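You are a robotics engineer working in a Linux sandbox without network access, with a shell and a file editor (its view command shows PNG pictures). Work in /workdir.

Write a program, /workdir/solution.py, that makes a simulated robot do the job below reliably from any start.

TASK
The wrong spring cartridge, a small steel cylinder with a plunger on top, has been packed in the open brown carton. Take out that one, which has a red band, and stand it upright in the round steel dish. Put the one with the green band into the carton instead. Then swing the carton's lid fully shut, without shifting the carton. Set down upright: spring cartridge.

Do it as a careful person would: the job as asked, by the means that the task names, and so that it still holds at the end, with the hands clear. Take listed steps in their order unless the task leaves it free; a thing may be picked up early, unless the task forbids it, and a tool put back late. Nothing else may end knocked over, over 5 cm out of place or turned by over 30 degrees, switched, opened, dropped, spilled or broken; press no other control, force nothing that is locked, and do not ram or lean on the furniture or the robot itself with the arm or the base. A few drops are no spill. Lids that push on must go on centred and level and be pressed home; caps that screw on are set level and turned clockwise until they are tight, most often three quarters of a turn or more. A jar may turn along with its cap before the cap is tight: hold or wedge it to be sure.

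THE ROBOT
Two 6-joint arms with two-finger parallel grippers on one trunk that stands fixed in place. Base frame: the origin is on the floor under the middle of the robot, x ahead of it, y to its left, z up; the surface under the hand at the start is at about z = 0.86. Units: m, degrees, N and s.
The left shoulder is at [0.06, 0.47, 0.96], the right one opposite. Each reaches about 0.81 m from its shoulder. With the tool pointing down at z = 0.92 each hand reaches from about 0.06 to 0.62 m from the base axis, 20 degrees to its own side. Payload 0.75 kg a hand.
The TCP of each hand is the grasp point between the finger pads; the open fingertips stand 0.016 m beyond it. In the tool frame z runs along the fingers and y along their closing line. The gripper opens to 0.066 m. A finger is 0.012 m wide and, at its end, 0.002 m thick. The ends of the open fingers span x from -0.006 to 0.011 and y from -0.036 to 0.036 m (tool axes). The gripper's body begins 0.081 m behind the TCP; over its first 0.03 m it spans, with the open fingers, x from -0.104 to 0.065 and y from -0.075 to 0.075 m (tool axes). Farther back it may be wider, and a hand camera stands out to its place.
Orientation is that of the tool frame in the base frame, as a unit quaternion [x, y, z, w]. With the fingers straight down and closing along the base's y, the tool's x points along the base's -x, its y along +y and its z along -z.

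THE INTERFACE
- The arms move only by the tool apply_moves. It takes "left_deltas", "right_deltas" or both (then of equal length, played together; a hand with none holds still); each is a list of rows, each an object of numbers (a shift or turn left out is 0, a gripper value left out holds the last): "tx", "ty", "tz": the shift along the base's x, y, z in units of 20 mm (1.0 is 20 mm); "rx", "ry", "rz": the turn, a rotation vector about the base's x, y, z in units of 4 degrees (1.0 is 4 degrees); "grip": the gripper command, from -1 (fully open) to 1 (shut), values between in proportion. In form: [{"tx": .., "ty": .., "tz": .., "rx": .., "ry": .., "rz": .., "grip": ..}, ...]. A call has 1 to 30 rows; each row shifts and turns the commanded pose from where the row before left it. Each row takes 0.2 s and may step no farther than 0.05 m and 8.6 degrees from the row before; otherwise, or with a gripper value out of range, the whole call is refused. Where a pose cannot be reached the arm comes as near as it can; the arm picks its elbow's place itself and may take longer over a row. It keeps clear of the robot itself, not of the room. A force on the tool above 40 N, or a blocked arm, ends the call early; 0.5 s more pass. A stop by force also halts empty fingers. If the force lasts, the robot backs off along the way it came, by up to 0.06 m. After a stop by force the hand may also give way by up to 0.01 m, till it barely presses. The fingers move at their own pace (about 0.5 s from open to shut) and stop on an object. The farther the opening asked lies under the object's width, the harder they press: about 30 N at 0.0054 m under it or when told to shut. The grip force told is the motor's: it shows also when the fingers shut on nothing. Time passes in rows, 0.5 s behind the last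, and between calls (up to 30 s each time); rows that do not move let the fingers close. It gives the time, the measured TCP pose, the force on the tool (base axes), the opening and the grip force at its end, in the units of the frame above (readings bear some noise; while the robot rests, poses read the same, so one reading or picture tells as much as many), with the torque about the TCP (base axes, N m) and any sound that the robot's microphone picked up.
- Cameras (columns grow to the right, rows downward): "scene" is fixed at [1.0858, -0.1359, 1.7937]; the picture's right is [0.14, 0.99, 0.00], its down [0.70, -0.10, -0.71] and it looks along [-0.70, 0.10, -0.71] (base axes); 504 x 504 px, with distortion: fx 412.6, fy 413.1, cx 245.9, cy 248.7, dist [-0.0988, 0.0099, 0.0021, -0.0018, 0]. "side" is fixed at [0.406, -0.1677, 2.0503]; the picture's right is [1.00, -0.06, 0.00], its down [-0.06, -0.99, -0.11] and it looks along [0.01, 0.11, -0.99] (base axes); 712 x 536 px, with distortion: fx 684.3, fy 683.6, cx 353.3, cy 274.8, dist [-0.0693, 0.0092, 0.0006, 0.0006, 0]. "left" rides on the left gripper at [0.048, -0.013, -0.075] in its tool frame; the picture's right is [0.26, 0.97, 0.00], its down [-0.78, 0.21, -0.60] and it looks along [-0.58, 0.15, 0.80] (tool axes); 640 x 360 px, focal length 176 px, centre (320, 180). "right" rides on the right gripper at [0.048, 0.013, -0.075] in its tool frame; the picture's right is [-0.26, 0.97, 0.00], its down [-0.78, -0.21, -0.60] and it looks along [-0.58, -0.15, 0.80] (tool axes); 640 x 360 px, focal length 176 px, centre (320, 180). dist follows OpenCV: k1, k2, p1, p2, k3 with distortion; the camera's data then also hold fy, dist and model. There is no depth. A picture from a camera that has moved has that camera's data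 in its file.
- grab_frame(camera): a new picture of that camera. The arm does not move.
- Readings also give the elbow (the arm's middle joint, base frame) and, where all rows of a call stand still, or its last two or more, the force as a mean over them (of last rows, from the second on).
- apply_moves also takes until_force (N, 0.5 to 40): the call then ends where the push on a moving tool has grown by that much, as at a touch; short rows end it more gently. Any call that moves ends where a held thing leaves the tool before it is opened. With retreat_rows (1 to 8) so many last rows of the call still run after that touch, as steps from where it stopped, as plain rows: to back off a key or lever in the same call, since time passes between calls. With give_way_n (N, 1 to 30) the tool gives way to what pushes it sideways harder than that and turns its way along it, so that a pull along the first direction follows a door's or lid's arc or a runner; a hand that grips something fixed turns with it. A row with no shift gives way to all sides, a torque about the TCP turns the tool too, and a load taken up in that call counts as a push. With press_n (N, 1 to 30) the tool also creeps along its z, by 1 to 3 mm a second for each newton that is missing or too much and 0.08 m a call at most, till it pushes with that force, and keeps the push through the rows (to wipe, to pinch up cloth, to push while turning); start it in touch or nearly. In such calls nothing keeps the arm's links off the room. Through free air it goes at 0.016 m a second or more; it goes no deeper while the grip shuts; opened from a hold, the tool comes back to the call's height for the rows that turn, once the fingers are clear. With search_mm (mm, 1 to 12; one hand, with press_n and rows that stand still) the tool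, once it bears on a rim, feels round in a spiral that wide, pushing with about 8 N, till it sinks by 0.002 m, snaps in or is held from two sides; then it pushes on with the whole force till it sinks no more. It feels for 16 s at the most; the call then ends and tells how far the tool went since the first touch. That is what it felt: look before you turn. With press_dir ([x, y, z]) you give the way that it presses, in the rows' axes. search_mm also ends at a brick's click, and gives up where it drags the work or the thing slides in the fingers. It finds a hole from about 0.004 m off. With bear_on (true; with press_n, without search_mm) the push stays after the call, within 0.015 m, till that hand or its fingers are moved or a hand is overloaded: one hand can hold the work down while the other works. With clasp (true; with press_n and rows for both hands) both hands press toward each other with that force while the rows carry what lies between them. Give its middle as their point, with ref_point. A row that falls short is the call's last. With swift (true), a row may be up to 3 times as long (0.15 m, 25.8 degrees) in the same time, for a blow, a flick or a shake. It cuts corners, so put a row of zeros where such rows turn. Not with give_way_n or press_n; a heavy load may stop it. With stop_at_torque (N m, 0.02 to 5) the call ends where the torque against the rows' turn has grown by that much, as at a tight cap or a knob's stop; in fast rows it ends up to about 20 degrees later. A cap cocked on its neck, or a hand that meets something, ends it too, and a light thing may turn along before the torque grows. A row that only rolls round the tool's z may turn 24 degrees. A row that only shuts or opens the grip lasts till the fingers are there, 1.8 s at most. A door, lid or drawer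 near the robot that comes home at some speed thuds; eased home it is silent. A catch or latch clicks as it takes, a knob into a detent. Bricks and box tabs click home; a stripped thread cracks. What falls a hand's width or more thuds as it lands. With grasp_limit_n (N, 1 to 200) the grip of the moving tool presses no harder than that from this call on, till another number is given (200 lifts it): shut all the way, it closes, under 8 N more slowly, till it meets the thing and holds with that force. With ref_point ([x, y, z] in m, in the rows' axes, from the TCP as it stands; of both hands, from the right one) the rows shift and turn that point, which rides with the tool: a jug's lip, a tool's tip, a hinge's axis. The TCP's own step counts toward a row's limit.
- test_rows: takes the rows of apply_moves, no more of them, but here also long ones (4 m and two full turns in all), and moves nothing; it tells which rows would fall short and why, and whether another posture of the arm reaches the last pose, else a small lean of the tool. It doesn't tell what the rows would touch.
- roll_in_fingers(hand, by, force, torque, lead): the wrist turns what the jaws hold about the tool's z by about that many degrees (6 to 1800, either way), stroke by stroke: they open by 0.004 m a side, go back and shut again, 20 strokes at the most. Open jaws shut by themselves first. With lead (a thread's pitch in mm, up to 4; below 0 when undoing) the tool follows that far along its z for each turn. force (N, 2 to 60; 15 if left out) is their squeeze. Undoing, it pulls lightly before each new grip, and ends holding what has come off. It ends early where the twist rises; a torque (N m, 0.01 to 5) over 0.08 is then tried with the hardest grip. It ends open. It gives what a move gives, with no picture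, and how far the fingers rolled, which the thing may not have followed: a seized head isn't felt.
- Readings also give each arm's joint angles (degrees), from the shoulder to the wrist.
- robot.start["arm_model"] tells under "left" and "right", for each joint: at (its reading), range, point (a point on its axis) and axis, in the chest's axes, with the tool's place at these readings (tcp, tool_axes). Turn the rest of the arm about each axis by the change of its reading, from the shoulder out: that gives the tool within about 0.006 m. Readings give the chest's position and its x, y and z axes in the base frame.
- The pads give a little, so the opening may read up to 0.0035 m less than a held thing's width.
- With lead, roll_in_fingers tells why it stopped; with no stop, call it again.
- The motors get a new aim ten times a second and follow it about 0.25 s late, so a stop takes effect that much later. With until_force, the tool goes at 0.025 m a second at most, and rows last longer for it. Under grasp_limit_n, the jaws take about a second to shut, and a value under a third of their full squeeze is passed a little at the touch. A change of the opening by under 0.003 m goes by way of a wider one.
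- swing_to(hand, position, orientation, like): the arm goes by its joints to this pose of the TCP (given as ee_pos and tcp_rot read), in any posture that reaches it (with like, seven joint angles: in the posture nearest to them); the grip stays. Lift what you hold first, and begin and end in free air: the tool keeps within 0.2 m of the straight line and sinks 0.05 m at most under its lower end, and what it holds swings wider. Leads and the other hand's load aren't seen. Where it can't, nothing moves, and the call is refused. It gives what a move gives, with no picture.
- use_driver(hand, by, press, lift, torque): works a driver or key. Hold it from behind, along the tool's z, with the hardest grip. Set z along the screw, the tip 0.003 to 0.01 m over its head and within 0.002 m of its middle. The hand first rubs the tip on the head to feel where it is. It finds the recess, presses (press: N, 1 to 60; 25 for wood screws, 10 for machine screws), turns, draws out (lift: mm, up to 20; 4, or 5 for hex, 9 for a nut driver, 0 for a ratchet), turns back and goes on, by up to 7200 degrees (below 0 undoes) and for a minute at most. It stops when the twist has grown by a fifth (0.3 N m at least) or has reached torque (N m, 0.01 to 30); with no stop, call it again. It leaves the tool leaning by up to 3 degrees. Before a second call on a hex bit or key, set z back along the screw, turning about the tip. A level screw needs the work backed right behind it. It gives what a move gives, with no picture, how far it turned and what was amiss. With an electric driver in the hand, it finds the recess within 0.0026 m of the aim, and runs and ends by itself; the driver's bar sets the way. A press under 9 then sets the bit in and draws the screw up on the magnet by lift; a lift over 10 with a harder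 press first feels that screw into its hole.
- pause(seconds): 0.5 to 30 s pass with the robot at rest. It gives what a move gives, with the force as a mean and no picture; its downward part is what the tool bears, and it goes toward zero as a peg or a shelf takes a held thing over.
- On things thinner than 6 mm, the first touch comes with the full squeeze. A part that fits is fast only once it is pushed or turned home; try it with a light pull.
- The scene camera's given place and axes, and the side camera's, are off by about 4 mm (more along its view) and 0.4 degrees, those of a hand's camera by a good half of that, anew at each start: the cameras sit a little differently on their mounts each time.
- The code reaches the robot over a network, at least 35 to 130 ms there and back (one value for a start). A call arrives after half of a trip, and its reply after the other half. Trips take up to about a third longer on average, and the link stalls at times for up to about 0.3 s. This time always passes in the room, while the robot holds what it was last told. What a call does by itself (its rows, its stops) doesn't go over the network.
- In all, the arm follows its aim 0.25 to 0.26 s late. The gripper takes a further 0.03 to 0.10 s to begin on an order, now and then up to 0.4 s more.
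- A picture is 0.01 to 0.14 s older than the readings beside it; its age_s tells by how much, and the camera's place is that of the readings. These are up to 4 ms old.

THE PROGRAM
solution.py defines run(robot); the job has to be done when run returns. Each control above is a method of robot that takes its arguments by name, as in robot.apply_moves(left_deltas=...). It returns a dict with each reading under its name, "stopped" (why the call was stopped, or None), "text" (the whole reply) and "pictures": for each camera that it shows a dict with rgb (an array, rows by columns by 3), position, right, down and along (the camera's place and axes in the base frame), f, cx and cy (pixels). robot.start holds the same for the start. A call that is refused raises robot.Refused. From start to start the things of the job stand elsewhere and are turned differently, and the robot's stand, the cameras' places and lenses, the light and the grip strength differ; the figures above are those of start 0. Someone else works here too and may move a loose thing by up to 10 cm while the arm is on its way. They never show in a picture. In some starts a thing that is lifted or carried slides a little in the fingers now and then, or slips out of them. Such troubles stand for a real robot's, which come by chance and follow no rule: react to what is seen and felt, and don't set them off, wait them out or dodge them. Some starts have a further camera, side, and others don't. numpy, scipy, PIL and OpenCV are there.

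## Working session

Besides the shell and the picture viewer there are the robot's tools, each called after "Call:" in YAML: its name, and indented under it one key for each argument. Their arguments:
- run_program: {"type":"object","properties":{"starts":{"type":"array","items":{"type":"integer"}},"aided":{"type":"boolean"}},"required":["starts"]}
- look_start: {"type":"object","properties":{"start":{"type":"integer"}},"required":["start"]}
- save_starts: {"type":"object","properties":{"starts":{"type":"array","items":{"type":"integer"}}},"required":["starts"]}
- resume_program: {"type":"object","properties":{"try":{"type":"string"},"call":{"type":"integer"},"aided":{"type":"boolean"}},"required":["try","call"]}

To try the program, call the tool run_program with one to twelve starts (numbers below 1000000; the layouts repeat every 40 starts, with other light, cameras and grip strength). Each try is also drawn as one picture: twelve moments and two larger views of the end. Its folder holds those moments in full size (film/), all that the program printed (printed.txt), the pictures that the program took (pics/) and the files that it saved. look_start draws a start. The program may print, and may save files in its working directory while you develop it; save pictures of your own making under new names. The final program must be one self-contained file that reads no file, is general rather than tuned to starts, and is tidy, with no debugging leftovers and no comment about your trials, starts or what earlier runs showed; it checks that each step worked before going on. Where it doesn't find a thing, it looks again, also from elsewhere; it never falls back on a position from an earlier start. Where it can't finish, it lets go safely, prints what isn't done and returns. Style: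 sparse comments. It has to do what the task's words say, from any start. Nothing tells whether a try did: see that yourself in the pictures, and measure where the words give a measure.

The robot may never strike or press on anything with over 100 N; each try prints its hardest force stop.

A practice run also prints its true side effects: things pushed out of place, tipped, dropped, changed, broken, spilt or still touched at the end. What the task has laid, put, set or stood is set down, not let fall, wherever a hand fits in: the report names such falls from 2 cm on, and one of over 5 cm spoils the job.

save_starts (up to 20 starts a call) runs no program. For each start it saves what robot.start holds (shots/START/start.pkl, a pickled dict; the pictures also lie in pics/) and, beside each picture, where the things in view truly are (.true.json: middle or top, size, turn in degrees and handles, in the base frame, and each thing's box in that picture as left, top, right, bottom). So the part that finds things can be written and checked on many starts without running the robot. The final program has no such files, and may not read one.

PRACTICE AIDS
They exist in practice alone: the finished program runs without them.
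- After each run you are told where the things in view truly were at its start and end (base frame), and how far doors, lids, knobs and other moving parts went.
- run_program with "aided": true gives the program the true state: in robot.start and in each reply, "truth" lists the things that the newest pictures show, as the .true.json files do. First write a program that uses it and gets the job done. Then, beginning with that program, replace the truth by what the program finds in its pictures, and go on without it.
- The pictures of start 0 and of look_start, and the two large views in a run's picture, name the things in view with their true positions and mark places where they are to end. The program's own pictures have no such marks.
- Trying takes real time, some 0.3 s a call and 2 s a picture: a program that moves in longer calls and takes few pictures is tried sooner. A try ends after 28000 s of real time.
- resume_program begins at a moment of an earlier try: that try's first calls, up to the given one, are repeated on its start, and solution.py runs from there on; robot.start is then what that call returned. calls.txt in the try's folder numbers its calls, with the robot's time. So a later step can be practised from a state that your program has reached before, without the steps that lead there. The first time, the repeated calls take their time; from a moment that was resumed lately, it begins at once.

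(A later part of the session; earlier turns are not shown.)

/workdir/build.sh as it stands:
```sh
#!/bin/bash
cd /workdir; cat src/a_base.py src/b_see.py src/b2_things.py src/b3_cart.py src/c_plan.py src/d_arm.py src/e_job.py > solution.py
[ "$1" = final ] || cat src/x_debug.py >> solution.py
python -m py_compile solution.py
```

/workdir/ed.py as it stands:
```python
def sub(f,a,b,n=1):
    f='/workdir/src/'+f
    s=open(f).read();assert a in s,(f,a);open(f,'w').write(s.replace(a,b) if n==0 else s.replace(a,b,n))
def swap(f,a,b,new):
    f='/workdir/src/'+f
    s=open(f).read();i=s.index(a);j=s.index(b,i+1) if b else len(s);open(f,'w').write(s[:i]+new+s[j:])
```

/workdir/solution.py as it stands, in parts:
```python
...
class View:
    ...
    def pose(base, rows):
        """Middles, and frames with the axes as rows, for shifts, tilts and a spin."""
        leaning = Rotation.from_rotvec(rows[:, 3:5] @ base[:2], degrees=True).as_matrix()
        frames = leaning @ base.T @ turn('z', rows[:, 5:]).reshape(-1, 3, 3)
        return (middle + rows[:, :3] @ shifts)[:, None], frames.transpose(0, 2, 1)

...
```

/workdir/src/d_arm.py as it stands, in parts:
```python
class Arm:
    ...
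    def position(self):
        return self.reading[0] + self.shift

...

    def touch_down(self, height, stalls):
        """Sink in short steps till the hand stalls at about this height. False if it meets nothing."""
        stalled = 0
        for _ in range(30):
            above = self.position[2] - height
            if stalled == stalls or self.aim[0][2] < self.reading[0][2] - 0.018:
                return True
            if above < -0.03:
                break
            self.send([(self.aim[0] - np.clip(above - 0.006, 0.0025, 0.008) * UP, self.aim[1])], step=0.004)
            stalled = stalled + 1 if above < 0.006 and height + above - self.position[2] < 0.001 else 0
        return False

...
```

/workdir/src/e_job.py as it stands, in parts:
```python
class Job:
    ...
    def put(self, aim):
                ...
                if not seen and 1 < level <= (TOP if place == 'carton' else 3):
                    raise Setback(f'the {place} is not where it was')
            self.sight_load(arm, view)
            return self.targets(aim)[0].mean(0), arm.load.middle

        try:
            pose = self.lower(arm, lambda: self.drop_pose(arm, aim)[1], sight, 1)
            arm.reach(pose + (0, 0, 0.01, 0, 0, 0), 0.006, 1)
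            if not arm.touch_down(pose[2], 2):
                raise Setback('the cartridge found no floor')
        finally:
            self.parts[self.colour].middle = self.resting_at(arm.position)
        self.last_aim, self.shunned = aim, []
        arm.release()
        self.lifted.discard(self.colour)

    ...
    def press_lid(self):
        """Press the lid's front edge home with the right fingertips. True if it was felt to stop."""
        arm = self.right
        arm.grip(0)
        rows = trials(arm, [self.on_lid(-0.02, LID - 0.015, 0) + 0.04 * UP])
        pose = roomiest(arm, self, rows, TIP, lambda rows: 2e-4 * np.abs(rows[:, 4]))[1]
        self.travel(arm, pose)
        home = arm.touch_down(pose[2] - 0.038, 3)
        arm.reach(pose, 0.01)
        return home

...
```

```bash
cd /workdir && python - <<'E'
from ed import *
sub('d_arm.py','''    def touch_down(self, height, stalls):
        """Sink in short steps till the hand stalls at about this height. False if it meets nothing."""''','''    def touch_down(self, height, stalls=2, creep=0.001):
        """Sink in short steps till the hand stalls at about this height. False if it meets nothing."""''')
sub('d_arm.py','height + above - self.position[2] < 0.001 else 0','height + above - self.position[2] < creep else 0')
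sub('e_job.py','arm.touch_down(pose[2], 2)','arm.touch_down(pose[2])')
sub('e_job.py','arm.touch_down(pose[2] - 0.038, 3)','arm.touch_down(pose[2] - 0.038, 3, 0.0004)')
E
grep -n "touch_down" src/*.py; cp -r src old/src_v34; ./build.sh final; awk 'length>120' solution.py; wc -l solution.py; tail -5 solution.py; cp solution.py old/solution_v34_final.py; python -m pyflakes solution.py 2>&1 | head
```

```text
src/d_arm.py:100:    def touch_down(self, height, stalls=2, creep=0.001):
src/e_job.py:384:            if not arm.touch_down(pose[2]):
src/e_job.py:442:        home = arm.touch_down(pose[2] - 0.038, 3, 0.0004)
src/x_debug.py:102:wrap(Arm, 'touch_down', lambda r, arm, h, *a: note('touch', mm(arm.position[2] - h), 'load' if r else 'NOSTALL', arm.load and (mm(arm.load.middle).tolist(), int(stance(arm.load.axis)))))
1336 solution.py
    while steps and persist(*steps[0][1:]):
        steps.pop(0)
    persist(job.let_go, 3)
    persist(job.rest, 3)
    print('Not done: ' + '; '.join(step[0] for step in steps) + '.' if steps else 'Done.')
python3.13: No module named pyflakes
```

Call:
run_program:
  starts: [650,651,652,653,654,655,656,657,658,659]

```text
start 650: the program ran to its end; ended at 254 s after 167 calls; force stops 0; side effects: none; picture: runs/053_start650/film.png
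truly, at the start (base frame, m): spring cartridge middle [0.5, -0.099, 0.876], turned -90.0 degrees; dish top [0.504, -0.416, 0.874], turned 23.0 degrees; spring cartridge middle [0.474, -0.287, 0.873], turned 151.0 degrees; parts carton middle [0.5, -0.1, 0.916], turned 0.0 degrees; carton lid middle [0.5, 0.011, 1.054], turned to 110.1 degrees (shut 0.0, open 175.0); steel parts dish middle [0.504, -0.416, 0.881], turned 23.0 degrees; cartridge plunger middle [0.474, -0.287, 0.892], slid to -0.0 (shut 0.0, open 0.009); tare key middle [0.57, 0.396, 0.888], slid to -0.0 (shut 0.0, open 0.002); sample key middle [0.57, 0.37, 0.888], slid to -0.0 (shut 0.0, open 0.002); tester power switch middle [0.578, 0.57, 0.895], turned to -35.0 degrees (shut -35.0, open 35.0); test key middle [0.585, 0.604, 0.894], slid to -0.0 (shut 0.0, open 0.002); gauge zero key middle [0.629, 0.235, 0.985], slid to -0.0 (shut 0.0, open 0.002); gauge spindle middle [0.639, 0.235, 0.998], slid to -0.0 (shut 0.0, open 0.03)
truly, at the end (base frame, m): spring cartridge middle [0.505, -0.413, 0.887], turned -89.0 degrees; dish top [0.504, -0.416, 0.874], turned 23.0 degrees; parts carton middle [0.5, -0.1, 0.916], turned 0.0 degrees; carton lid middle [0.5, -0.101, 0.972], turned to -0.0 degrees (shut 0.0, open 175.0); cartridge plunger middle [0.505, -0.413, 0.906], slid to -0.0 (shut 0.0, open 0.009); steel parts dish middle [0.504, -0.416, 0.881], turned 23.0 degrees; tare key middle [0.57, 0.396, 0.888], slid to -0.0 (shut 0.0, open 0.002); sample key middle [0.57, 0.37, 0.888], slid to -0.0 (shut 0.0, open 0.002); tester power switch middle [0.578, 0.57, 0.895], turned to -35.0 degrees (shut -35.0, open 35.0); test key middle [0.585, 0.604, 0.894], slid to -0.0 (shut 0.0, open 0.002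); gauge zero key middle [0.629, 0.235, 0.985], slid to -0.0 (shut 0.0, open 0.002); gauge spindle middle [0.639, 0.235, 0.998], slid to -0.0 (shut 0.0, open 0.03)
truly, parts that move: carton lid turns from 0 (shut) to 175 (open) degrees: 110.1 at the start, -0 to 110.2 on the way, -0 at the end; cartridge plunger slides from 0 (shut) to 9 (open) mm: -0 at the start, -0 to -0 on the way, -0 at the end; tare key slides from 0 (shut) to 2 (open) mm: -0 at the start, -0 to -0 on the way, -0 at the end; sample key slides from 0 (shut) to 2 (open) mm: -0 at the start, -0 to -0 on the way, -0 at the end; tester power switch turns from -35 (shut) to 35 (open) degrees: -35 at the start, -35 to -35 on the way, -35 at the end; test key slides from 0 (shut) to 2 (open) mm: -0 at the start, -0 to -0 on the way, -0 at the end; gauge zero key slides from 0 (shut) to 2 (open) mm: -0 at the start, -0 to -0 on the way, -0 at the end; gauge spindle slides from 0 (shut) to 30 (open) mm: -0 at the start, -0 to -0 on the way, -0 at the end
Done.

start 651: the program ran to its end; ended at 256 s after 159 calls; force stops 0; side effects: none; picture: runs/053_start651/film.png
truly, at the start (base frame, m): spring cartridge middle [0.5, -0.099, 0.876], turned -90.0 degrees; dish top [0.479, -0.383, 0.874], turned 11.0 degrees; spring cartridge middle [0.331, -0.333, 0.873], turned 38.0 degrees; parts carton middle [0.5, -0.1, 0.916], turned 0.0 degrees; carton lid middle [0.5, 0.011, 1.054], turned to 110.1 degrees (shut 0.0, open 175.0); cartridge plunger middle [0.331, -0.333, 0.892], slid to -0.0 (shut 0.0, open 0.009); tare key middle [0.571, 0.396, 0.888], slid to -0.0 (shut 0.0, open 0.002); sample key middle [0.57, 0.37, 0.888], slid to -0.0 (shut 0.0, open 0.002); tester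 power switch middle [0.578, 0.57, 0.895], turned to -35.0 degrees (shut -35.0, open 35.0); carton tuck flap middle [0.5, 0.027, 1.128], turned to -4.0 degrees (shut -4.0, open 35.0); steel parts dish middle [0.479, -0.383, 0.881], turned 11.0 degrees; gauge spindle middle [0.639, 0.235, 0.998], slid to -0.0 (shut 0.0, open 0.03)
truly, at the end (base frame, m): spring cartridge middle [0.474, -0.387, 0.887], turned -90.0 degrees; dish top [0.479, -0.383, 0.874], turned 11.0 degrees; parts carton middle [0.5, -0.099, 0.916], turned 0.0 degrees; carton lid middle [0.5, -0.1, 0.972], turned to -0.0 degrees (shut 0.0, open 175.0); cartridge plunger middle [0.474, -0.387, 0.906], slid to -0.0 (shut 0.0, open 0.009); tare key middle [0.571, 0.396, 0.888], slid to -0.0 (shut 0.0, open 0.002); sample key middle [0.57, 0.37, 0.888], slid to -0.0 (shut 0.0, open 0.002); tester power switch middle [0.578, 0.57, 0.895], turned to -35.0 degrees (shut -35.0, open 35.0); steel parts dish middle [0.479, -0.383, 0.881], turned 11.0 degrees; gauge zero key middle [0.629, 0.235, 0.985], slid to -0.0 (shut 0.0, open 0.002); gauge spindle middle [0.639, 0.235, 0.998], slid to -0.0 (shut 0.0, open 0.03)
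truly, parts that move: carton lid turns from 0 (shut) to 175 (open) degrees: 110.1 at the start, -0 to 110.2 on the way, -0 at the end; cartridge plunger slides from 0 (shut) to 9 (open) mm: -0 at the start, -0 to -0 on the way, -0 at the end; tare key slides from 0 (shut) to 2 (open) mm: -0 at the start, -0 to -0 on the way, -0 at the end; sample key slides from 0 (shut) to 2 (open) mm: -0 at the start, -0 to -0 on the way, -0 at the end; tester power switch turns from -35 (shut) to 35 (open) degrees: -35 at the start, -35 to -35 on the way, -35 at the end; carton tuck flap turns from -4 (shut) to 35 (open) degrees: -4 at the start, -4 to 1 on the way, -0.6 at the end; gauge spindle slides from 0 (shut) to 30 (open) mm: -0 at the start, -0 to -0 on the way, -0 at the end; lifting lever turns from 0 (shut) to 30 (open) degrees: 0 at the start, 0 to 0 on the way, 0 at the end
Done.

start 652: the program ran to its end; ended at 303 s after 192 calls; force stops 0; side effects: none; picture: runs/053_start652/film.png
truly, at the start (base frame, m): spring cartridge middle [0.45, -0.049, 0.876], turned -90.0 degrees; dish top [0.478, -0.277, 0.874], turned -179.0 degrees; spring cartridge middle [0.308, -0.336, 0.873], turned 56.0 degrees; parts carton middle [0.45, -0.05, 0.916], turned 0.0 degrees; carton lid middle [0.45, 0.061, 1.054], turned to 110.1 degrees (shut 0.0, open 175.0); cartridge plunger middle [0.308, -0.336, 0.892], slid to -0.0 (shut 0.0, open 0.009); tare key middle [0.52, 0.446, 0.888], slid to -0.0 (shut 0.0, open 0.002); sample key middle [0.52, 0.42, 0.888], slid to -0.0 (shut 0.0, open 0.002); gauge zero key middle [0.579, 0.285, 0.985], slid to -0.0 (shut 0.0, open 0.002); gauge spindle middle [0.589, 0.285, 0.998], slid to -0.0 (shut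 0.0, open 0.03); tester power switch middle [0.528, 0.62, 0.895], turned to -35.0 degrees (shut -35.0, open 35.0); steel parts dish middle [0.478, -0.277, 0.881], turned -179.0 degrees; lifting lever middle [0.579, 0.221, 1.044], turned to 0.0 degrees (shut 0.0, open 30.0); counting scale middle [0.61, 0.47, 0.886], turned -90.0 degrees; carton tuck flap middle [0.45, 0.077, 1.128], turned to -4.0 degrees (shut -4.0, open 35.0); bagged timing belt middle [0.62, -0.43, 0.865], turned 16.0 degrees
truly, at the end (base frame, m): spring cartridge middle [0.488, -0.276, 0.887], turned -62.0 degrees; dish top [0.478, -0.277, 0.874], turned -178.0 degrees; parts carton middle [0.45, -0.05, 0.916], turned 0.0 degrees; carton lid middle [0.45, -0.052, 0.972], turned to -0.0 degrees (shut 0.0, open 175.0); tare key middle [0.52, 0.446, 0.888], slid to -0.0 (shut 0.0, open 0.002); sample key middle [0.52, 0.42, 0.888], slid to -0.0 (shut 0.0, open 0.002); cartridge plunger middle [0.488, -0.276, 0.906], slid to -0.0 (shut 0.0, open 0.009); gauge zero key middle [0.579, 0.285, 0.985], slid to -0.0 (shut 0.0, open 0.002); gauge spindle middle [0.589, 0.285, 0.998], slid to -0.0 (shut 0.0, open 0.03); tester power switch middle [0.528, 0.62, 0.895], turned to -35.0 degrees (shut -35.0, open 35.0); steel parts dish middle [0.478, -0.277, 0.881], turned -178.0 degrees; lifting lever middle [0.579, 0.221, 1.044], turned to 0.0 degrees (shut 0.0, open 30.0); counting scale middle [0.61, 0.47, 0.886], turned -90.0 degrees; bagged timing belt middle [0.62, -0.43, 0.865], turned 16.0 degrees; height gauge middle [0.615, 0.285, 0.967], turned -90.0 degrees; bagged timing belt middle [0.616, -0.358, 0.867], turned -11.0 degrees
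truly, parts that move: carton lid turns from 0 (shut) to 175 (open) degrees: 110.1 at the start, -0 to 110.3 on the way, -0 at the end; cartridge plunger slides from 0 (shut) to 9 (open) mm: -0 at the start, -0 to 3 on the way, -0 at the end; tare key slides from 0 (shut) to 2 (open) mm: -0 at the start, -0 to -0 on the way, -0 at the end; sample key slides from 0 (shut) to 2 (open) mm: -0 at the start, -0 to -0 on the way, -0 at the end; gauge zero key slides from 0 (shut) to 2 (open) mm: -0 at the start, -0 to -0 on the way, -0 at the end; gauge spindle slides from 0 (shut) to 30 (open) mm: -0 at the start, -0 to -0 on the way, -0 at the end; tester power switch turns from -35 (shut) to 35 (open) degrees: -35 at the start, -35 to -35 on the way, -35 at the end; lifting lever turns from 0 (shut) to 30 (open) degrees: 0 at the start, 0 to 0 on the way, 0 at the end
Trying again: the cartridge is out of sight.
Done.

start 653: the program ran to its end; ended at 266 s after 164 calls; force stops 0; side effects: none; picture: runs/053_start653/film.png
truly, at the start (base frame, m): spring cartridge middle [0.45, -0.049, 0.876], turned -90.0 degrees; dish top [0.387, -0.327, 0.874], turned -88.0 degrees; spring cartridge middle [0.414, -0.178, 0.873], turned -49.0 degrees; parts carton middle [0.45, -0.05, 0.916], turned 0.0 degrees; carton lid middle [0.45, 0.061, 1.054], turned to 110.1 degrees (shut 0.0, open 175.0); steel parts dish middle [0.387, -0.327, 0.881], turned -88.0 degrees; tare key middle [0.52, 0.446, 0.888], slid to -0.0 (shut 0.0, open 0.002); sample key middle [0.52, 0.42, 0.888], slid to -0.0 (shut 0.0, open 0.002); gauge zero key middle [0.579, 0.285, 0.985], slid to -0.0 (shut 0.0, open 0.002); gauge spindle middle [0.589, 0.285, 0.998],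 slid to -0.0 (shut 0.0, open 0.03); tester power switch middle [0.528, 0.62, 0.895], turned to -35.0 degrees (shut -35.0, open 35.0); lifting lever middle [0.579, 0.221, 1.044], turned to 0.0 degrees (shut 0.0, open 30.0); cartridge plunger middle [0.414, -0.178, 0.892], slid to -0.0 (shut 0.0, open 0.009); counting scale middle [0.61, 0.47, 0.886], turned -90.0 degrees; carton tuck flap middle [0.45, 0.077, 1.128], turned to -4.0 degrees (shut -4.0, open 35.0); bagged timing belt middle [0.62, -0.43, 0.865], turned 16.0 degrees
truly, at the end (base frame, m): spring cartridge middle [0.387, -0.326, 0.887], turned -88.0 degrees; dish top [0.387, -0.327, 0.874], turned -88.0 degrees; parts carton middle [0.45, -0.05, 0.916], turned 0.0 degrees; carton lid middle [0.45, -0.051, 0.972], turned to -0.0 degrees (shut 0.0, open 175.0); cartridge plunger middle [0.387, -0.326, 0.906], slid to -0.0 (shut 0.0, open 0.009); steel parts dish middle [0.387, -0.327, 0.881], turned -88.0 degrees; tare key middle [0.52, 0.446, 0.888], slid to -0.0 (shut 0.0, open 0.002); sample key middle [0.52, 0.42, 0.888], slid to -0.0 (shut 0.0, open 0.002); gauge zero key middle [0.579, 0.285, 0.985], slid to -0.0 (shut 0.0, open 0.002); gauge spindle middle [0.589, 0.285, 0.998], slid to -0.0 (shut 0.0, open 0.03); tester power switch middle [0.528, 0.62, 0.895], turned to -35.0 degrees (shut -35.0, open 35.0); lifting lever middle [0.579, 0.221, 1.044], turned to 0.0 degrees (shut 0.0, open 30.0); counting scale middle [0.61, 0.47, 0.886], turned -90.0 degrees; bagged timing belt middle [0.62, -0.43, 0.865], turned 16.0 degrees; height gauge middle [0.615, 0.285, 0.967], turned -90.0 degrees
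truly, parts that move: carton lid turns from 0 (shut) to 175 (open) degrees: 110.1 at the start, -0 to 110.2 on the way, -0 at the end; tare key slides from 0 (shut) to 2 (open) mm: -0 at the start, -0 to -0 on the way, -0 at the end; sample key slides from 0 (shut) to 2 (open) mm: -0 at the start, -0 to -0 on the way, -0 at the end; gauge zero key slides from 0 (shut) to 2 (open) mm: -0 at the start, -0 to -0 on the way, -0 at the end; gauge spindle slides from 0 (shut) to 30 (open) mm: -0 at the start, -0 to -0 on the way, -0 at the end; tester power switch turns from -35 (shut) to 35 (open) degrees: -35 at the start, -35 to -35 on the way, -35 at the end; lifting lever turns from 0 (shut) to 30 (open) degrees: 0 at the start, 0 to 0 on the way, 0 at the end; cartridge plunger slides from 0 (shut) to 9 (open) mm: -0 at the start, -0 to -0 on the way, -0 at the end
Done.

start 654: the program ran to its end; ended at 264 s after 176 calls; force stops 0; side effects: none; picture: runs/053_start654/film.png
truly, at the start (base frame, m): spring cartridge middle [0.45, -0.049, 0.876], turned -90.0 degrees; dish top [0.435, -0.343, 0.874], turned -137.0 degrees; spring cartridge middle [0.25, -0.152, 0.873], turned -33.0 degrees; parts carton middle [0.45, -0.05, 0.916], turned 0.0 degrees; carton lid middle [0.45, 0.061, 1.054], turned to 110.1 degrees (shut 0.0, open 175.0); steel parts dish middle [0.435, -0.343, 0.881], turned -137.0 degrees; tare key middle [0.52, 0.446, 0.888], slid to -0.0 (shut 0.0, open 0.002); sample key middle [0.52, 0.42, 0.888], slid to -0.0 (shut 0.0, open 0.002); gauge zero key middle [0.579, 0.285, 0.985], slid to -0.0 (shut 0.0, open 0.002); gauge spindle middle [0.589, 0.285, 0.998], slid to -0.0 (shut 0.0, open 0.03); tester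 power switch middle [0.528, 0.62, 0.895], turned to -35.0 degrees (shut -35.0, open 35.0); lifting lever middle [0.579, 0.221, 1.044], turned to 0.0 degrees (shut 0.0, open 30.0); counting scale middle [0.61, 0.47, 0.886], turned -90.0 degrees; carton tuck flap middle [0.45, 0.077, 1.128], turned to -4.0 degrees (shut -4.0, open 35.0); cartridge plunger middle [0.25, -0.152, 0.892], slid to -0.0 (shut 0.0, open 0.009); bagged timing belt middle [0.62, -0.43, 0.865], turned 16.0 degrees
truly, at the end (base frame, m): spring cartridge middle [0.435, -0.342, 0.887], turned -94.0 degrees; dish top [0.435, -0.343, 0.874], turned -137.0 degrees; parts carton middle [0.45, -0.05, 0.916], turned 0.0 degrees; carton lid middle [0.45, -0.051, 0.972], turned to -0.0 degrees (shut 0.0, open 175.0); cartridge plunger middle [0.435, -0.342, 0.906], slid to -0.0 (shut 0.0, open 0.009); steel parts dish middle [0.435, -0.343, 0.881], turned -137.0 degrees; tare key middle [0.52, 0.446, 0.888], slid to -0.0 (shut 0.0, open 0.002); sample key middle [0.52, 0.42, 0.888], slid to -0.0 (shut 0.0, open 0.002); gauge zero key middle [0.579, 0.285, 0.985], slid to -0.0 (shut 0.0, open 0.002); gauge spindle middle [0.589, 0.285, 0.998], slid to -0.0 (shut 0.0, open 0.03); tester power switch middle [0.528, 0.62, 0.895], turned to -35.0 degrees (shut -35.0, open 35.0); lifting lever middle [0.579, 0.221, 1.044], turned to 0.0 degrees (shut 0.0, open 30.0); counting scale middle [0.61, 0.47, 0.886], turned -90.0 degrees; bagged timing belt middle [0.62, -0.43, 0.865], turned 16.0 degrees; height gauge middle [0.615, 0.285, 0.967], turned -90.0 degrees; bagged timing belt middle [0.616, -0.358, 0.867], turned -11.0 degrees
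truly, parts that move: carton lid turns from 0 (shut) to 175 (open) degrees: 110.1 at the start, -0 to 110.2 on the way, -0 at the end; tare key slides from 0 (shut) to 2 (open) mm: -0 at the start, -0 to -0 on the way, -0 at the end; sample key slides from 0 (shut) to 2 (open) mm: -0 at the start, -0 to -0 on the way, -0 at the end; gauge zero key slides from 0 (shut) to 2 (open) mm: -0 at the start, -0 to -0 on the way, -0 at the end; gauge spindle slides from 0 (shut) to 30 (open) mm: -0 at the start, -0 to -0 on the way, -0 at the end; tester power switch turns from -35 (shut) to 35 (open) degrees: -35 at the start, -35 to -35 on the way, -35 at the end; lifting lever turns from 0 (shut) to 30 (open) degrees: 0 at the start, 0 to 0 on the way, 0 at the end; carton tuck flap turns from -4 (shut) to 35 (open) degrees: -4 at the start, -4 to 0.3 on the way, -0.6 at the end
Done.

start 655: the program ran to its end; ended at 341 s after 206 calls; force stops 0; side effects: none; picture: runs/053_start655/film.png
truly, at the start (base frame, m): spring cartridge middle [0.45, -0.049, 0.876], turned -90.0 degrees; dish top [0.46, -0.292, 0.874], turned -98.0 degrees; spring cartridge middle [0.26, -0.238, 0.873], turned 88.0 degrees; parts carton middle [0.45, -0.05, 0.916], turned 0.0 degrees; carton lid middle [0.45, 0.061, 1.054], turned to 110.1 degrees (shut 0.0, open 175.0); tare key middle [0.52, 0.446, 0.888], slid to -0.0 (shut 0.0, open 0.002); sample key middle [0.52, 0.42, 0.888], slid to -0.0 (shut 0.0, open 0.002); cartridge plunger middle [0.26, -0.238, 0.892], slid to -0.0 (shut 0.0, open 0.009); steel parts dish middle [0.46, -0.292, 0.881], turned -98.0 degrees; gauge spindle middle [0.589, 0.285, 0.998], slid to -0.0 (shut 0.0, open 0.03); tester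 power switch middle [0.528, 0.62, 0.895], turned to -35.0 degrees (shut -35.0, open 35.0); lifting lever middle [0.579, 0.221, 1.044], turned to 0.0 degrees (shut 0.0, open 30.0); counting scale middle [0.61, 0.47, 0.886], turned -90.0 degrees; carton tuck flap middle [0.45, 0.077, 1.128], turned to -4.0 degrees (shut -4.0, open 35.0); bagged timing belt middle [0.62, -0.43, 0.865], turned 16.0 degrees; height gauge middle [0.615, 0.285, 0.967], turned -90.0 degrees
truly, at the end (base frame, m): spring cartridge middle [0.464, -0.269, 0.887], turned -102.0 degrees; dish top [0.46, -0.292, 0.874], turned -98.0 degrees; parts carton middle [0.45, -0.05, 0.916], turned 0.0 degrees; carton lid middle [0.45, -0.051, 0.972], turned to -0.0 degrees (shut 0.0, open 175.0); tare key middle [0.52, 0.446, 0.888], slid to -0.0 (shut 0.0, open 0.002); sample key middle [0.52, 0.42, 0.888], slid to -0.0 (shut 0.0, open 0.002); cartridge plunger middle [0.464, -0.269, 0.906], slid to -0.0 (shut 0.0, open 0.009); gauge spindle middle [0.589, 0.285, 0.998], slid to -0.0 (shut 0.0, open 0.03); steel parts dish middle [0.46, -0.292, 0.881], turned -98.0 degrees; tester power switch middle [0.528, 0.62, 0.895], turned to -35.0 degrees (shut -35.0, open 35.0); lifting lever middle [0.579, 0.221, 1.044], turned to 0.0 degrees (shut 0.0, open 30.0); counting scale middle [0.61, 0.47, 0.886], turned -90.0 degrees; bagged timing belt middle [0.62, -0.43, 0.865], turned 16.0 degrees; height gauge middle [0.615, 0.285, 0.967], turned -90.0 degrees
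truly, parts that move: carton lid turns from 0 (shut) to 175 (open) degrees: 110.1 at the start, -0 to 110.2 on the way, -0 at the end; tare key slides from 0 (shut) to 2 (open) mm: -0 at the start, -0 to -0 on the way, -0 at the end; sample key slides from 0 (shut) to 2 (open) mm: -0 at the start, -0 to -0 on the way, -0 at the end; cartridge plunger slides from 0 (shut) to 9 (open) mm: -0 at the start, -0 to -0 on the way, -0 at the end; gauge spindle slides from 0 (shut) to 30 (open) mm: -0 at the start, -0 to -0 on the way, -0 at the end; tester power switch turns from -35 (shut) to 35 (open) degrees: -35 at the start, -35 to -35 on the way, -35 at the end; lifting lever turns from 0 (shut) to 30 (open) degrees: 0 at the start, 0 to 0 on the way, 0 at the end; carton tuck flap turns from -4 (shut) to 35 (open) degrees: -4 at the start, -4 to 1 on the way, -0.6 at the end
Trying again: things are not where they were seen.
Done.

start 656: the program ran to its end; ended at 264 s after 167 calls; force stops 0; side effects: none; picture: runs/053_start656/film.png
truly, at the start (base frame, m): spring cartridge middle [0.45, -0.049, 0.876], turned -90.0 degrees; dish top [0.413, -0.324, 0.874], turned 6.0 degrees; spring cartridge middle [0.268, -0.264, 0.873], turned 140.0 degrees; parts carton middle [0.45, -0.05, 0.916], turned 0.0 degrees; carton lid middle [0.45, 0.061, 1.054], turned to 110.1 degrees (shut 0.0, open 175.0); cartridge plunger middle [0.268, -0.264, 0.892], slid to -0.0 (shut 0.0, open 0.009); steel parts dish middle [0.413, -0.324, 0.881], turned 6.0 degrees; tare key middle [0.52, 0.446, 0.888], slid to -0.0 (shut 0.0, open 0.002); sample key middle [0.52, 0.42, 0.888], slid to -0.0 (shut 0.0, open 0.002); gauge zero key middle [0.579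, 0.285, 0.985], slid to -0.0 (shut 0.0, open 0.002); tester power switch middle [0.528, 0.62, 0.895], turned to -35.0 degrees (shut -35.0, open 35.0); gauge spindle middle [0.589, 0.285, 0.998], slid to -0.0 (shut 0.0, open 0.03); lifting lever middle [0.579, 0.221, 1.044], turned to 0.0 degrees (shut 0.0, open 30.0); counting scale middle [0.61, 0.47, 0.886], turned -90.0 degrees; carton tuck flap middle [0.45, 0.077, 1.128], turned to -4.0 degrees (shut -4.0, open 35.0); bagged timing belt middle [0.62, -0.43, 0.865], turned 16.0 degrees
truly, at the end (base frame, m): spring cartridge middle [0.412, -0.322, 0.887], turned -90.0 degrees; dish top [0.413, -0.324, 0.874], turned 6.0 degrees; parts carton middle [0.45, -0.05, 0.916], turned 0.0 degrees; carton lid middle [0.45, -0.051, 0.972], turned to -0.0 degrees (shut 0.0, open 175.0); cartridge plunger middle [0.412, -0.322, 0.906], slid to -0.0 (shut 0.0, open 0.009); steel parts dish middle [0.413, -0.324, 0.881], turned 6.0 degrees; tare key middle [0.52, 0.446, 0.888], slid to -0.0 (shut 0.0, open 0.002); sample key middle [0.52, 0.42, 0.888], slid to -0.0 (shut 0.0, open 0.002); gauge zero key middle [0.579, 0.285, 0.985], slid to -0.0 (shut 0.0, open 0.002); gauge spindle middle [0.589, 0.285, 0.998], slid to -0.0 (shut 0.0, open 0.03); tester power switch middle [0.528, 0.62, 0.895], turned to -35.0 degrees (shut -35.0, open 35.0); lifting lever middle [0.579, 0.221, 1.044], turned to 0.0 degrees (shut 0.0, open 30.0); counting scale middle [0.61, 0.47, 0.886], turned -90.0 degrees; bagged timing belt middle [0.62, -0.43, 0.865], turned 16.0 degrees; height gauge middle [0.615, 0.285, 0.967], turned -90.0 degrees; bagged timing belt middle [0.616, -0.358, 0.867], turned -11.0 degrees
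truly, parts that move: carton lid turns from 0 (shut) to 175 (open) degrees: 110.1 at the start, -0 to 110.2 on the way, -0 at the end; cartridge plunger slides from 0 (shut) to 9 (open) mm: -0 at the start, -0 to -0 on the way, -0 at the end; tare key slides from 0 (shut) to 2 (open) mm: -0 at the start, -0 to -0 on the way, -0 at the end; sample key slides from 0 (shut) to 2 (open) mm: -0 at the start, -0 to -0 on the way, -0 at the end; gauge zero key slides from 0 (shut) to 2 (open) mm: -0 at the start, -0 to -0 on the way, -0 at the end; tester power switch turns from -35 (shut) to 35 (open) degrees: -35 at the start, -35 to -35 on the way, -35 at the end; gauge spindle slides from 0 (shut) to 30 (open) mm: -0 at the start, -0 to -0 on the way, -0 at the end; lifting lever turns from 0 (shut) to 30 (open) degrees: 0 at the start, 0 to 0 on the way, 0 at the end
Done.

start 657: the program ran to its end; ended at 258 s after 167 calls; force stops 0; side effects: none; picture: runs/053_start657/film.png
truly, at the start (base frame, m): spring cartridge middle [0.45, -0.049, 0.876], turned -90.0 degrees; dish top [0.45, -0.322, 0.874], turned -77.0 degrees; spring cartridge middle [0.318, -0.313, 0.873], turned -55.0 degrees; parts carton middle [0.45, -0.05, 0.916], turned 0.0 degrees; carton lid middle [0.45, 0.061, 1.054], turned to 110.1 degrees (shut 0.0, open 175.0); cartridge plunger middle [0.318, -0.313, 0.892], slid to -0.0 (shut 0.0, open 0.009); tare key middle [0.52, 0.446, 0.888], slid to -0.0 (shut 0.0, open 0.002); sample key middle [0.52, 0.42, 0.888], slid to -0.0 (shut 0.0, open 0.002); steel parts dish middle [0.45, -0.322, 0.881], turned -77.0 degrees; gauge zero key middle [0.579, 0.285, 0.985], slid to -0.0 (shut 0.0, open 0.002); tester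 power switch middle [0.528, 0.62, 0.895], turned to -35.0 degrees (shut -35.0, open 35.0); gauge spindle middle [0.589, 0.285, 0.998], slid to -0.0 (shut 0.0, open 0.03); lifting lever middle [0.579, 0.221, 1.044], turned to 0.0 degrees (shut 0.0, open 30.0); counting scale middle [0.61, 0.47, 0.886], turned -90.0 degrees; carton tuck flap middle [0.45, 0.077, 1.128], turned to -4.0 degrees (shut -4.0, open 35.0); bagged timing belt middle [0.62, -0.43, 0.865], turned 16.0 degrees
truly, at the end (base frame, m): spring cartridge middle [0.451, -0.32, 0.887], turned -92.0 degrees; dish top [0.45, -0.322, 0.874], turned -77.0 degrees; parts carton middle [0.45, -0.05, 0.916], turned 0.0 degrees; carton lid middle [0.45, -0.051, 0.972], turned to -0.0 degrees (shut 0.0, open 175.0); cartridge plunger middle [0.451, -0.32, 0.906], slid to -0.0 (shut 0.0, open 0.009); steel parts dish middle [0.45, -0.322, 0.881], turned -77.0 degrees; tare key middle [0.52, 0.446, 0.888], slid to -0.0 (shut 0.0, open 0.002); sample key middle [0.52, 0.42, 0.888], slid to -0.0 (shut 0.0, open 0.002); gauge zero key middle [0.579, 0.285, 0.985], slid to -0.0 (shut 0.0, open 0.002); tester power switch middle [0.528, 0.62, 0.895], turned to -35.0 degrees (shut -35.0, open 35.0); gauge spindle middle [0.589, 0.285, 0.998], slid to -0.0 (shut 0.0, open 0.03); lifting lever middle [0.579, 0.221, 1.044], turned to 0.0 degrees (shut 0.0, open 30.0); counting scale middle [0.61, 0.47, 0.886], turned -90.0 degrees; bagged timing belt middle [0.62, -0.43, 0.865], turned 16.0 degrees; bagged timing belt middle [0.616, -0.358, 0.867], turned -11.0 degrees; bagged timing belt middle [0.627, -0.558, 0.865], turned 6.0 degrees
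truly, parts that move: carton lid turns from 0 (shut) to 175 (open) degrees: 110.1 at the start, -0 to 110.2 on the way, -0 at the end; cartridge plunger slides from 0 (shut) to 9 (open) mm: -0 at the start, -0 to -0 on the way, -0 at the end; tare key slides from 0 (shut) to 2 (open) mm: -0 at the start, -0 to -0 on the way, -0 at the end; sample key slides from 0 (shut) to 2 (open) mm: -0 at the start, -0 to -0 on the way, -0 at the end; gauge zero key slides from 0 (shut) to 2 (open) mm: -0 at the start, -0 to -0 on the way, -0 at the end; tester power switch turns from -35 (shut) to 35 (open) degrees: -35 at the start, -35 to -35 on the way, -35 at the end; gauge spindle slides from 0 (shut) to 30 (open) mm: -0 at the start, -0 to -0 on the way, -0 at the end; lifting lever turns from 0 (shut) to 30 (open) degrees: 0 at the start, 0 to 0 on the way, 0 at the end
Done.

start 658: the program ran to its end; ended at 296 s after 190 calls; force stops 0; side effects: none; picture: runs/053_start658/film.png
truly, at the start (base frame, m): spring cartridge middle [0.45, 0.001, 0.876], turned -90.0 degrees; dish top [0.42, -0.328, 0.874], turned -32.0 degrees; spring cartridge middle [0.249, -0.161, 0.873], turned -114.0 degrees; parts carton middle [0.45, 0.0, 0.916], turned 0.0 degrees; carton lid middle [0.45, 0.111, 1.054], turned to 110.1 degrees (shut 0.0, open 175.0); steel parts dish middle [0.42, -0.328, 0.881], turned -32.0 degrees; sample key middle [0.52, 0.47, 0.888], slid to -0.0 (shut 0.0, open 0.002); tare key middle [0.52, 0.496, 0.888], slid to -0.0 (shut 0.0, open 0.002); gauge zero key middle [0.579, 0.335, 0.985], slid to -0.0 (shut 0.0, open 0.002); gauge spindle middle [0.589, 0.335, 0.998], slid to -0.0 (shut 0.0, open 0.03); lifting lever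 middle [0.579, 0.271, 1.044], turned to 0.0 degrees (shut 0.0, open 30.0); carton tuck flap middle [0.45, 0.127, 1.128], turned to -4.0 degrees (shut -4.0, open 35.0); tester power switch middle [0.528, 0.67, 0.895], turned to -35.0 degrees (shut -35.0, open 35.0); cartridge plunger middle [0.249, -0.161, 0.892], slid to -0.0 (shut 0.0, open 0.009); counting scale middle [0.61, 0.52, 0.886], turned -90.0 degrees; height gauge middle [0.615, 0.335, 0.967], turned -90.0 degrees
truly, at the end (base frame, m): spring cartridge middle [0.42, -0.329, 0.887], turned -90.0 degrees; dish top [0.42, -0.328, 0.874], turned -32.0 degrees; parts carton middle [0.45, 0.0, 0.916], turned 0.0 degrees; carton lid middle [0.45, -0.001, 0.972], turned to -0.0 degrees (shut 0.0, open 175.0); cartridge plunger middle [0.42, -0.329, 0.906], slid to -0.0 (shut 0.0, open 0.009); steel parts dish middle [0.42, -0.328, 0.881], turned -32.0 degrees; sample key middle [0.52, 0.47, 0.888], slid to -0.0 (shut 0.0, open 0.002); tare key middle [0.52, 0.496, 0.888], slid to -0.0 (shut 0.0, open 0.002); gauge zero key middle [0.579, 0.335, 0.985], slid to -0.0 (shut 0.0, open 0.002); gauge spindle middle [0.589, 0.335, 0.998], slid to -0.0 (shut 0.0, open 0.03); lifting lever middle [0.579, 0.271, 1.044], turned to 0.0 degrees (shut 0.0, open 30.0); tester power switch middle [0.528, 0.67, 0.895], turned to -35.0 degrees (shut -35.0, open 35.0); counting scale middle [0.61, 0.52, 0.886], turned -90.0 degrees; height gauge middle [0.615, 0.335, 0.967], turned -90.0 degrees; bagged timing belt middle [0.627, -0.508, 0.865], turned 6.0 degrees; bagged timing belt middle [0.62, -0.38, 0.865], turned 16.0 degrees
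truly, parts that move: carton lid turns from 0 (shut) to 175 (open) degrees: 110.1 at the start, -0 to 110.2 on the way, -0 at the end; sample key slides from 0 (shut) to 2 (open) mm: -0 at the start, -0 to -0 on the way, -0 at the end; tare key slides from 0 (shut) to 2 (open) mm: -0 at the start, -0 to -0 on the way, -0 at the end; gauge zero key slides from 0 (shut) to 2 (open) mm: -0 at the start, -0 to -0 on the way, -0 at the end; gauge spindle slides from 0 (shut) to 30 (open) mm: -0 at the start, -0 to -0 on the way, -0 at the end; lifting lever turns from 0 (shut) to 30 (open) degrees: 0 at the start, 0 to 0 on the way, 0 at the end; carton tuck flap turns from -4 (shut) to 35 (open) degrees: -4 at the start, -4 to -0.1 on the way, -0.6 at the end; tester power switch turns from -35 (shut) to 35 (open) degrees: -35 at the start, -35 to -35 on the way, -35 at the end
Trying again: the cartridge slipped out of the fingers.
Done.

start 659: the program ran to its end; ended at 280 s after 187 calls; force stops 0; side effects: none; picture: runs/053_start659/film.png
truly, at the start (base frame, m): spring cartridge middle [0.5, 0.001, 0.876], turned -90.0 degrees; dish top [0.488, -0.234, 0.874], turned -87.0 degrees; spring cartridge middle [0.323, -0.14, 0.873], turned 88.0 degrees; parts carton middle [0.5, 0.0, 0.916], turned 0.0 degrees; carton lid middle [0.5, 0.111, 1.054], turned to 110.1 degrees (shut 0.0, open 175.0); sample key middle [0.57, 0.47, 0.888], slid to -0.0 (shut 0.0, open 0.002); gauge zero key middle [0.629, 0.335, 0.985], slid to -0.0 (shut 0.0, open 0.002); carton tuck flap middle [0.5, 0.127, 1.128], turned to -4.0 degrees (shut -4.0, open 35.0); gauge spindle middle [0.639, 0.335, 0.998], slid to -0.0 (shut 0.0, open 0.03); lifting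 lever middle [0.629, 0.271, 1.044], turned to 0.0 degrees (shut 0.0, open 30.0); steel parts dish middle [0.488, -0.234, 0.881], turned -87.0 degrees; cartridge plunger middle [0.323, -0.14, 0.892], slid to -0.0 (shut 0.0, open 0.009); tester power switch middle [0.578, 0.67, 0.895], turned to -35.0 degrees (shut -35.0, open 35.0)
truly, at the end (base frame, m): spring cartridge middle [0.476, -0.23, 0.887], turned -88.0 degrees; dish top [0.488, -0.234, 0.874], turned -87.0 degrees; parts carton middle [0.498, -0.002, 0.916], turned 0.0 degrees; carton lid middle [0.498, -0.003, 0.972], turned to -0.0 degrees (shut 0.0, open 175.0); cartridge plunger middle [0.476, -0.23, 0.906], slid to -0.0 (shut 0.0, open 0.009); sample key middle [0.57, 0.47, 0.888], slid to -0.0 (shut 0.0, open 0.002); gauge zero key middle [0.629, 0.335, 0.985], slid to -0.0 (shut 0.0, open 0.002); gauge spindle middle [0.639, 0.335, 0.998], slid to -0.0 (shut 0.0, open 0.03); lifting lever middle [0.629, 0.271, 1.044], turned to 0.0 degrees (shut 0.0, open 30.0); steel parts dish middle [0.488, -0.234, 0.881], turned -87.0 degrees; tester power switch middle [0.578, 0.67, 0.895], turned to -35.0 degrees (shut -35.0, open 35.0)
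truly, parts that move: carton lid turns from 0 (shut) to 175 (open) degrees: 110.1 at the start, -0 to 110.6 on the way, -0 at the end; sample key slides from 0 (shut) to 2 (open) mm: -0 at the start, -0 to -0 on the way, -0 at the end; gauge zero key slides from 0 (shut) to 2 (open) mm: -0 at the start, -0 to -0 on the way, -0 at the end; carton tuck flap turns from -4 (shut) to 35 (open) degrees: -4 at the start, -4 to 0.7 on the way, -0.6 at the end; gauge spindle slides from 0 (shut) to 30 (open) mm: -0 at the start, -0 to -0 on the way, -0 at the end; lifting lever turns from 0 (shut) to 30 (open) degrees: 0 at the start, 0 to 0 on the way, 0 at the end; cartridge plunger slides from 0 (shut) to 9 (open) mm: -0 at the start, -0 to -0 on the way, -0 at the end; tester power switch turns from -35 (shut) to 35 (open) degrees: -35 at the start, -35 to -35 on the way, -35 at the end
Done.
```

```bash
cd /workdir && cat chk.py && python chk.py 53 && cmp solution.py old/solution_v34_final.py && echo same
```

```text
import cv2,glob,sys,numpy as np,json
cols=[]
for d in sorted(glob.glob(f'/workdir/runs/{int(sys.argv[1]):03d}_*')):
    fs=sorted(glob.glob(d+'/pics/*.png'),key=lambda f:int(f.split('/')[-1].split('_')[0]))
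    hand=[f for f in fs if f.endswith(('right.png','left.png'))]
    col=[]
    for f in (hand[-4],hand[-3]):
        im=cv2.imread(f)[20:150,255:385]
        col.append(cv2.resize(((im/255)**0.7*255).astype(np.uint8),(300,300),interpolation=cv2.INTER_CUBIC))
    cv2.putText(col[0],d[-3:],(5,22),0,0.8,(0,0,255),2);cols.append(np.vstack(col))
while len(cols)%5: cols.append(0*cols[0])
cv2.imwrite('/workdir/v/a.png',np.vstack([np.hstack(cols[i:i+5]) for i in range(0,len(cols),5)]))
same
```

View /workdir/v/a.png

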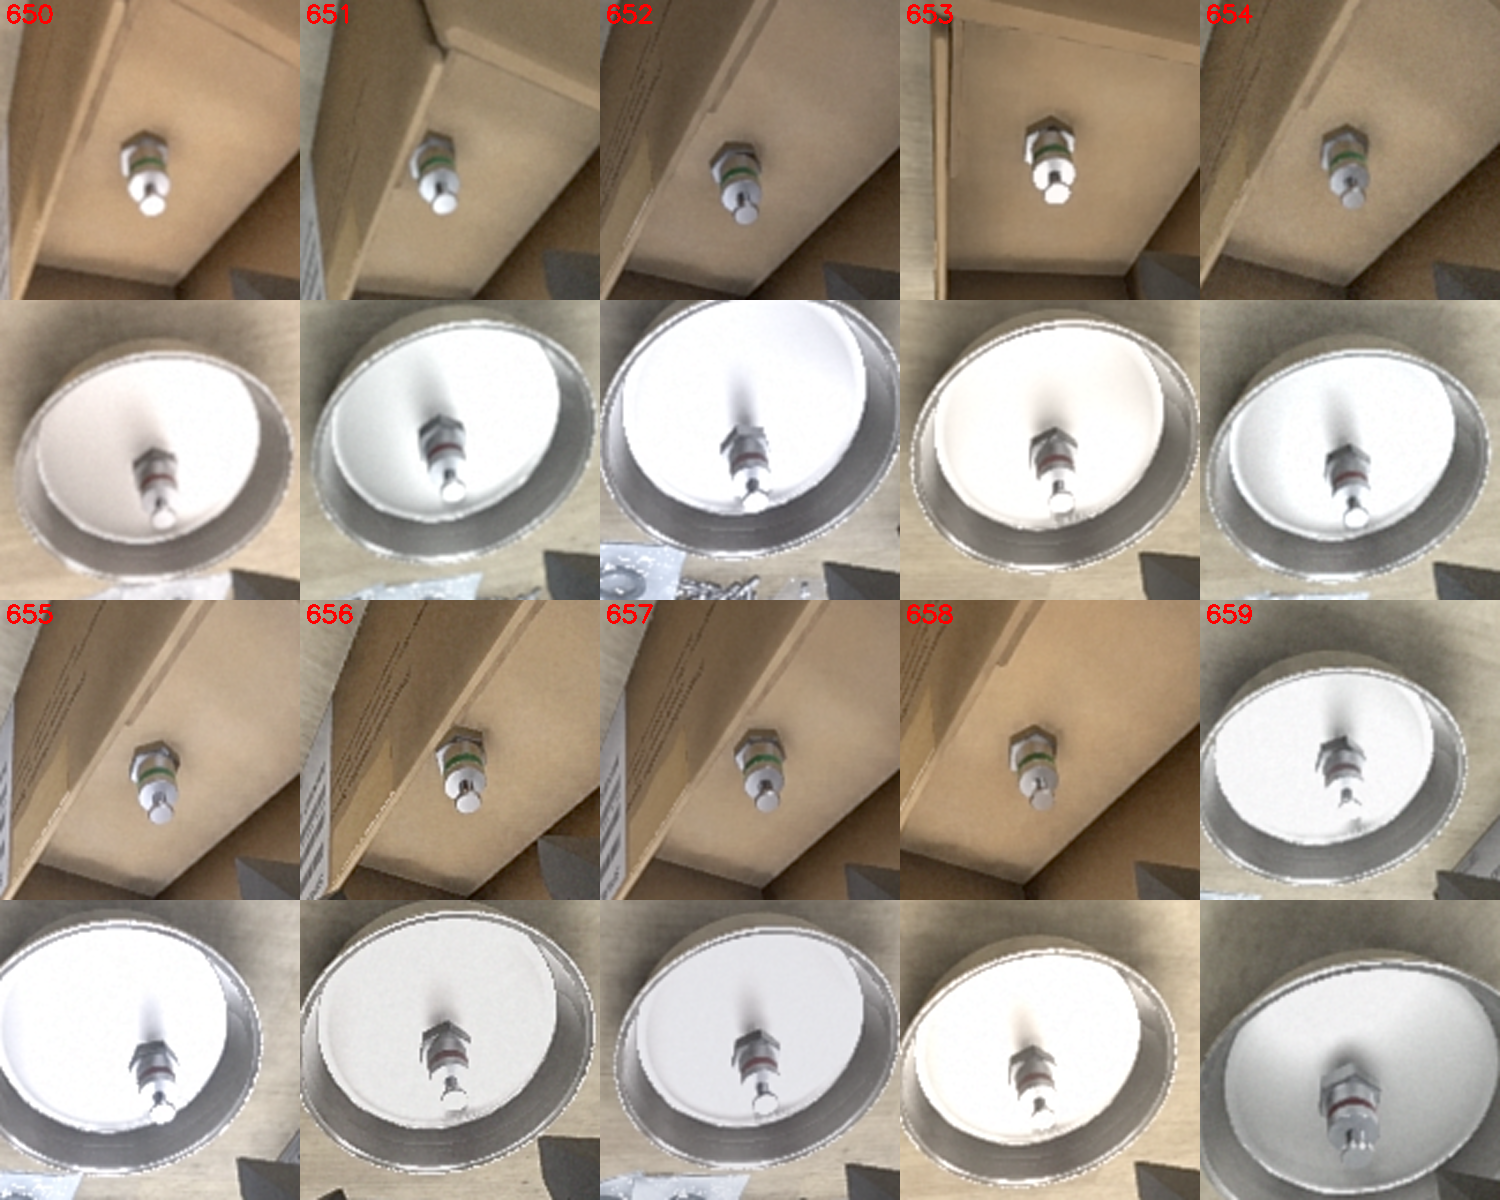

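```bash
cd /workdir && cat > chk.py <<'E'
import cv2,glob,sys,numpy as np
cols=[]
only=sys.argv[2:]
for d in sorted(glob.glob(f'/workdir/runs/{int(sys.argv[1]):03d}_*')):
    if only and d[-3:] not in only: continue
    fs=sorted(glob.glob(d+'/pics/*.png'),key=lambda f:int(f.split('/')[-1].split('_')[0]))
    hand=[f for f in fs if f.endswith(('right.png','left.png'))]
    ims=[cv2.imread(f)[20:150,255:385] for f in hand[:-2][::-1][:8]]
    brown=[np.mean(i[...,2].astype(int)-i[...,0])>35 for i in ims]
    k=brown.index(True,1) if True in brown[1:] else 1
    col=[cv2.resize(((im/255)**0.7*255).astype(np.uint8),(240,240),interpolation=cv2.INTER_CUBIC) for im in (ims[k],ims[0])]
    cv2.putText(col[0],d[-3:],(5,22),0,0.8,(0,0,255),2);cols.append(np.vstack(col))
n=min(5,len(cols))
while len(cols)%n: cols.append(0*cols[0])
cv2.imwrite('/workdir/v/a.png',np.vstack([np.hstack(cols[i:i+n]) for i in range(0,len(cols),n)]))
E
python chk.py 53 659
```

```text
(no output)
```

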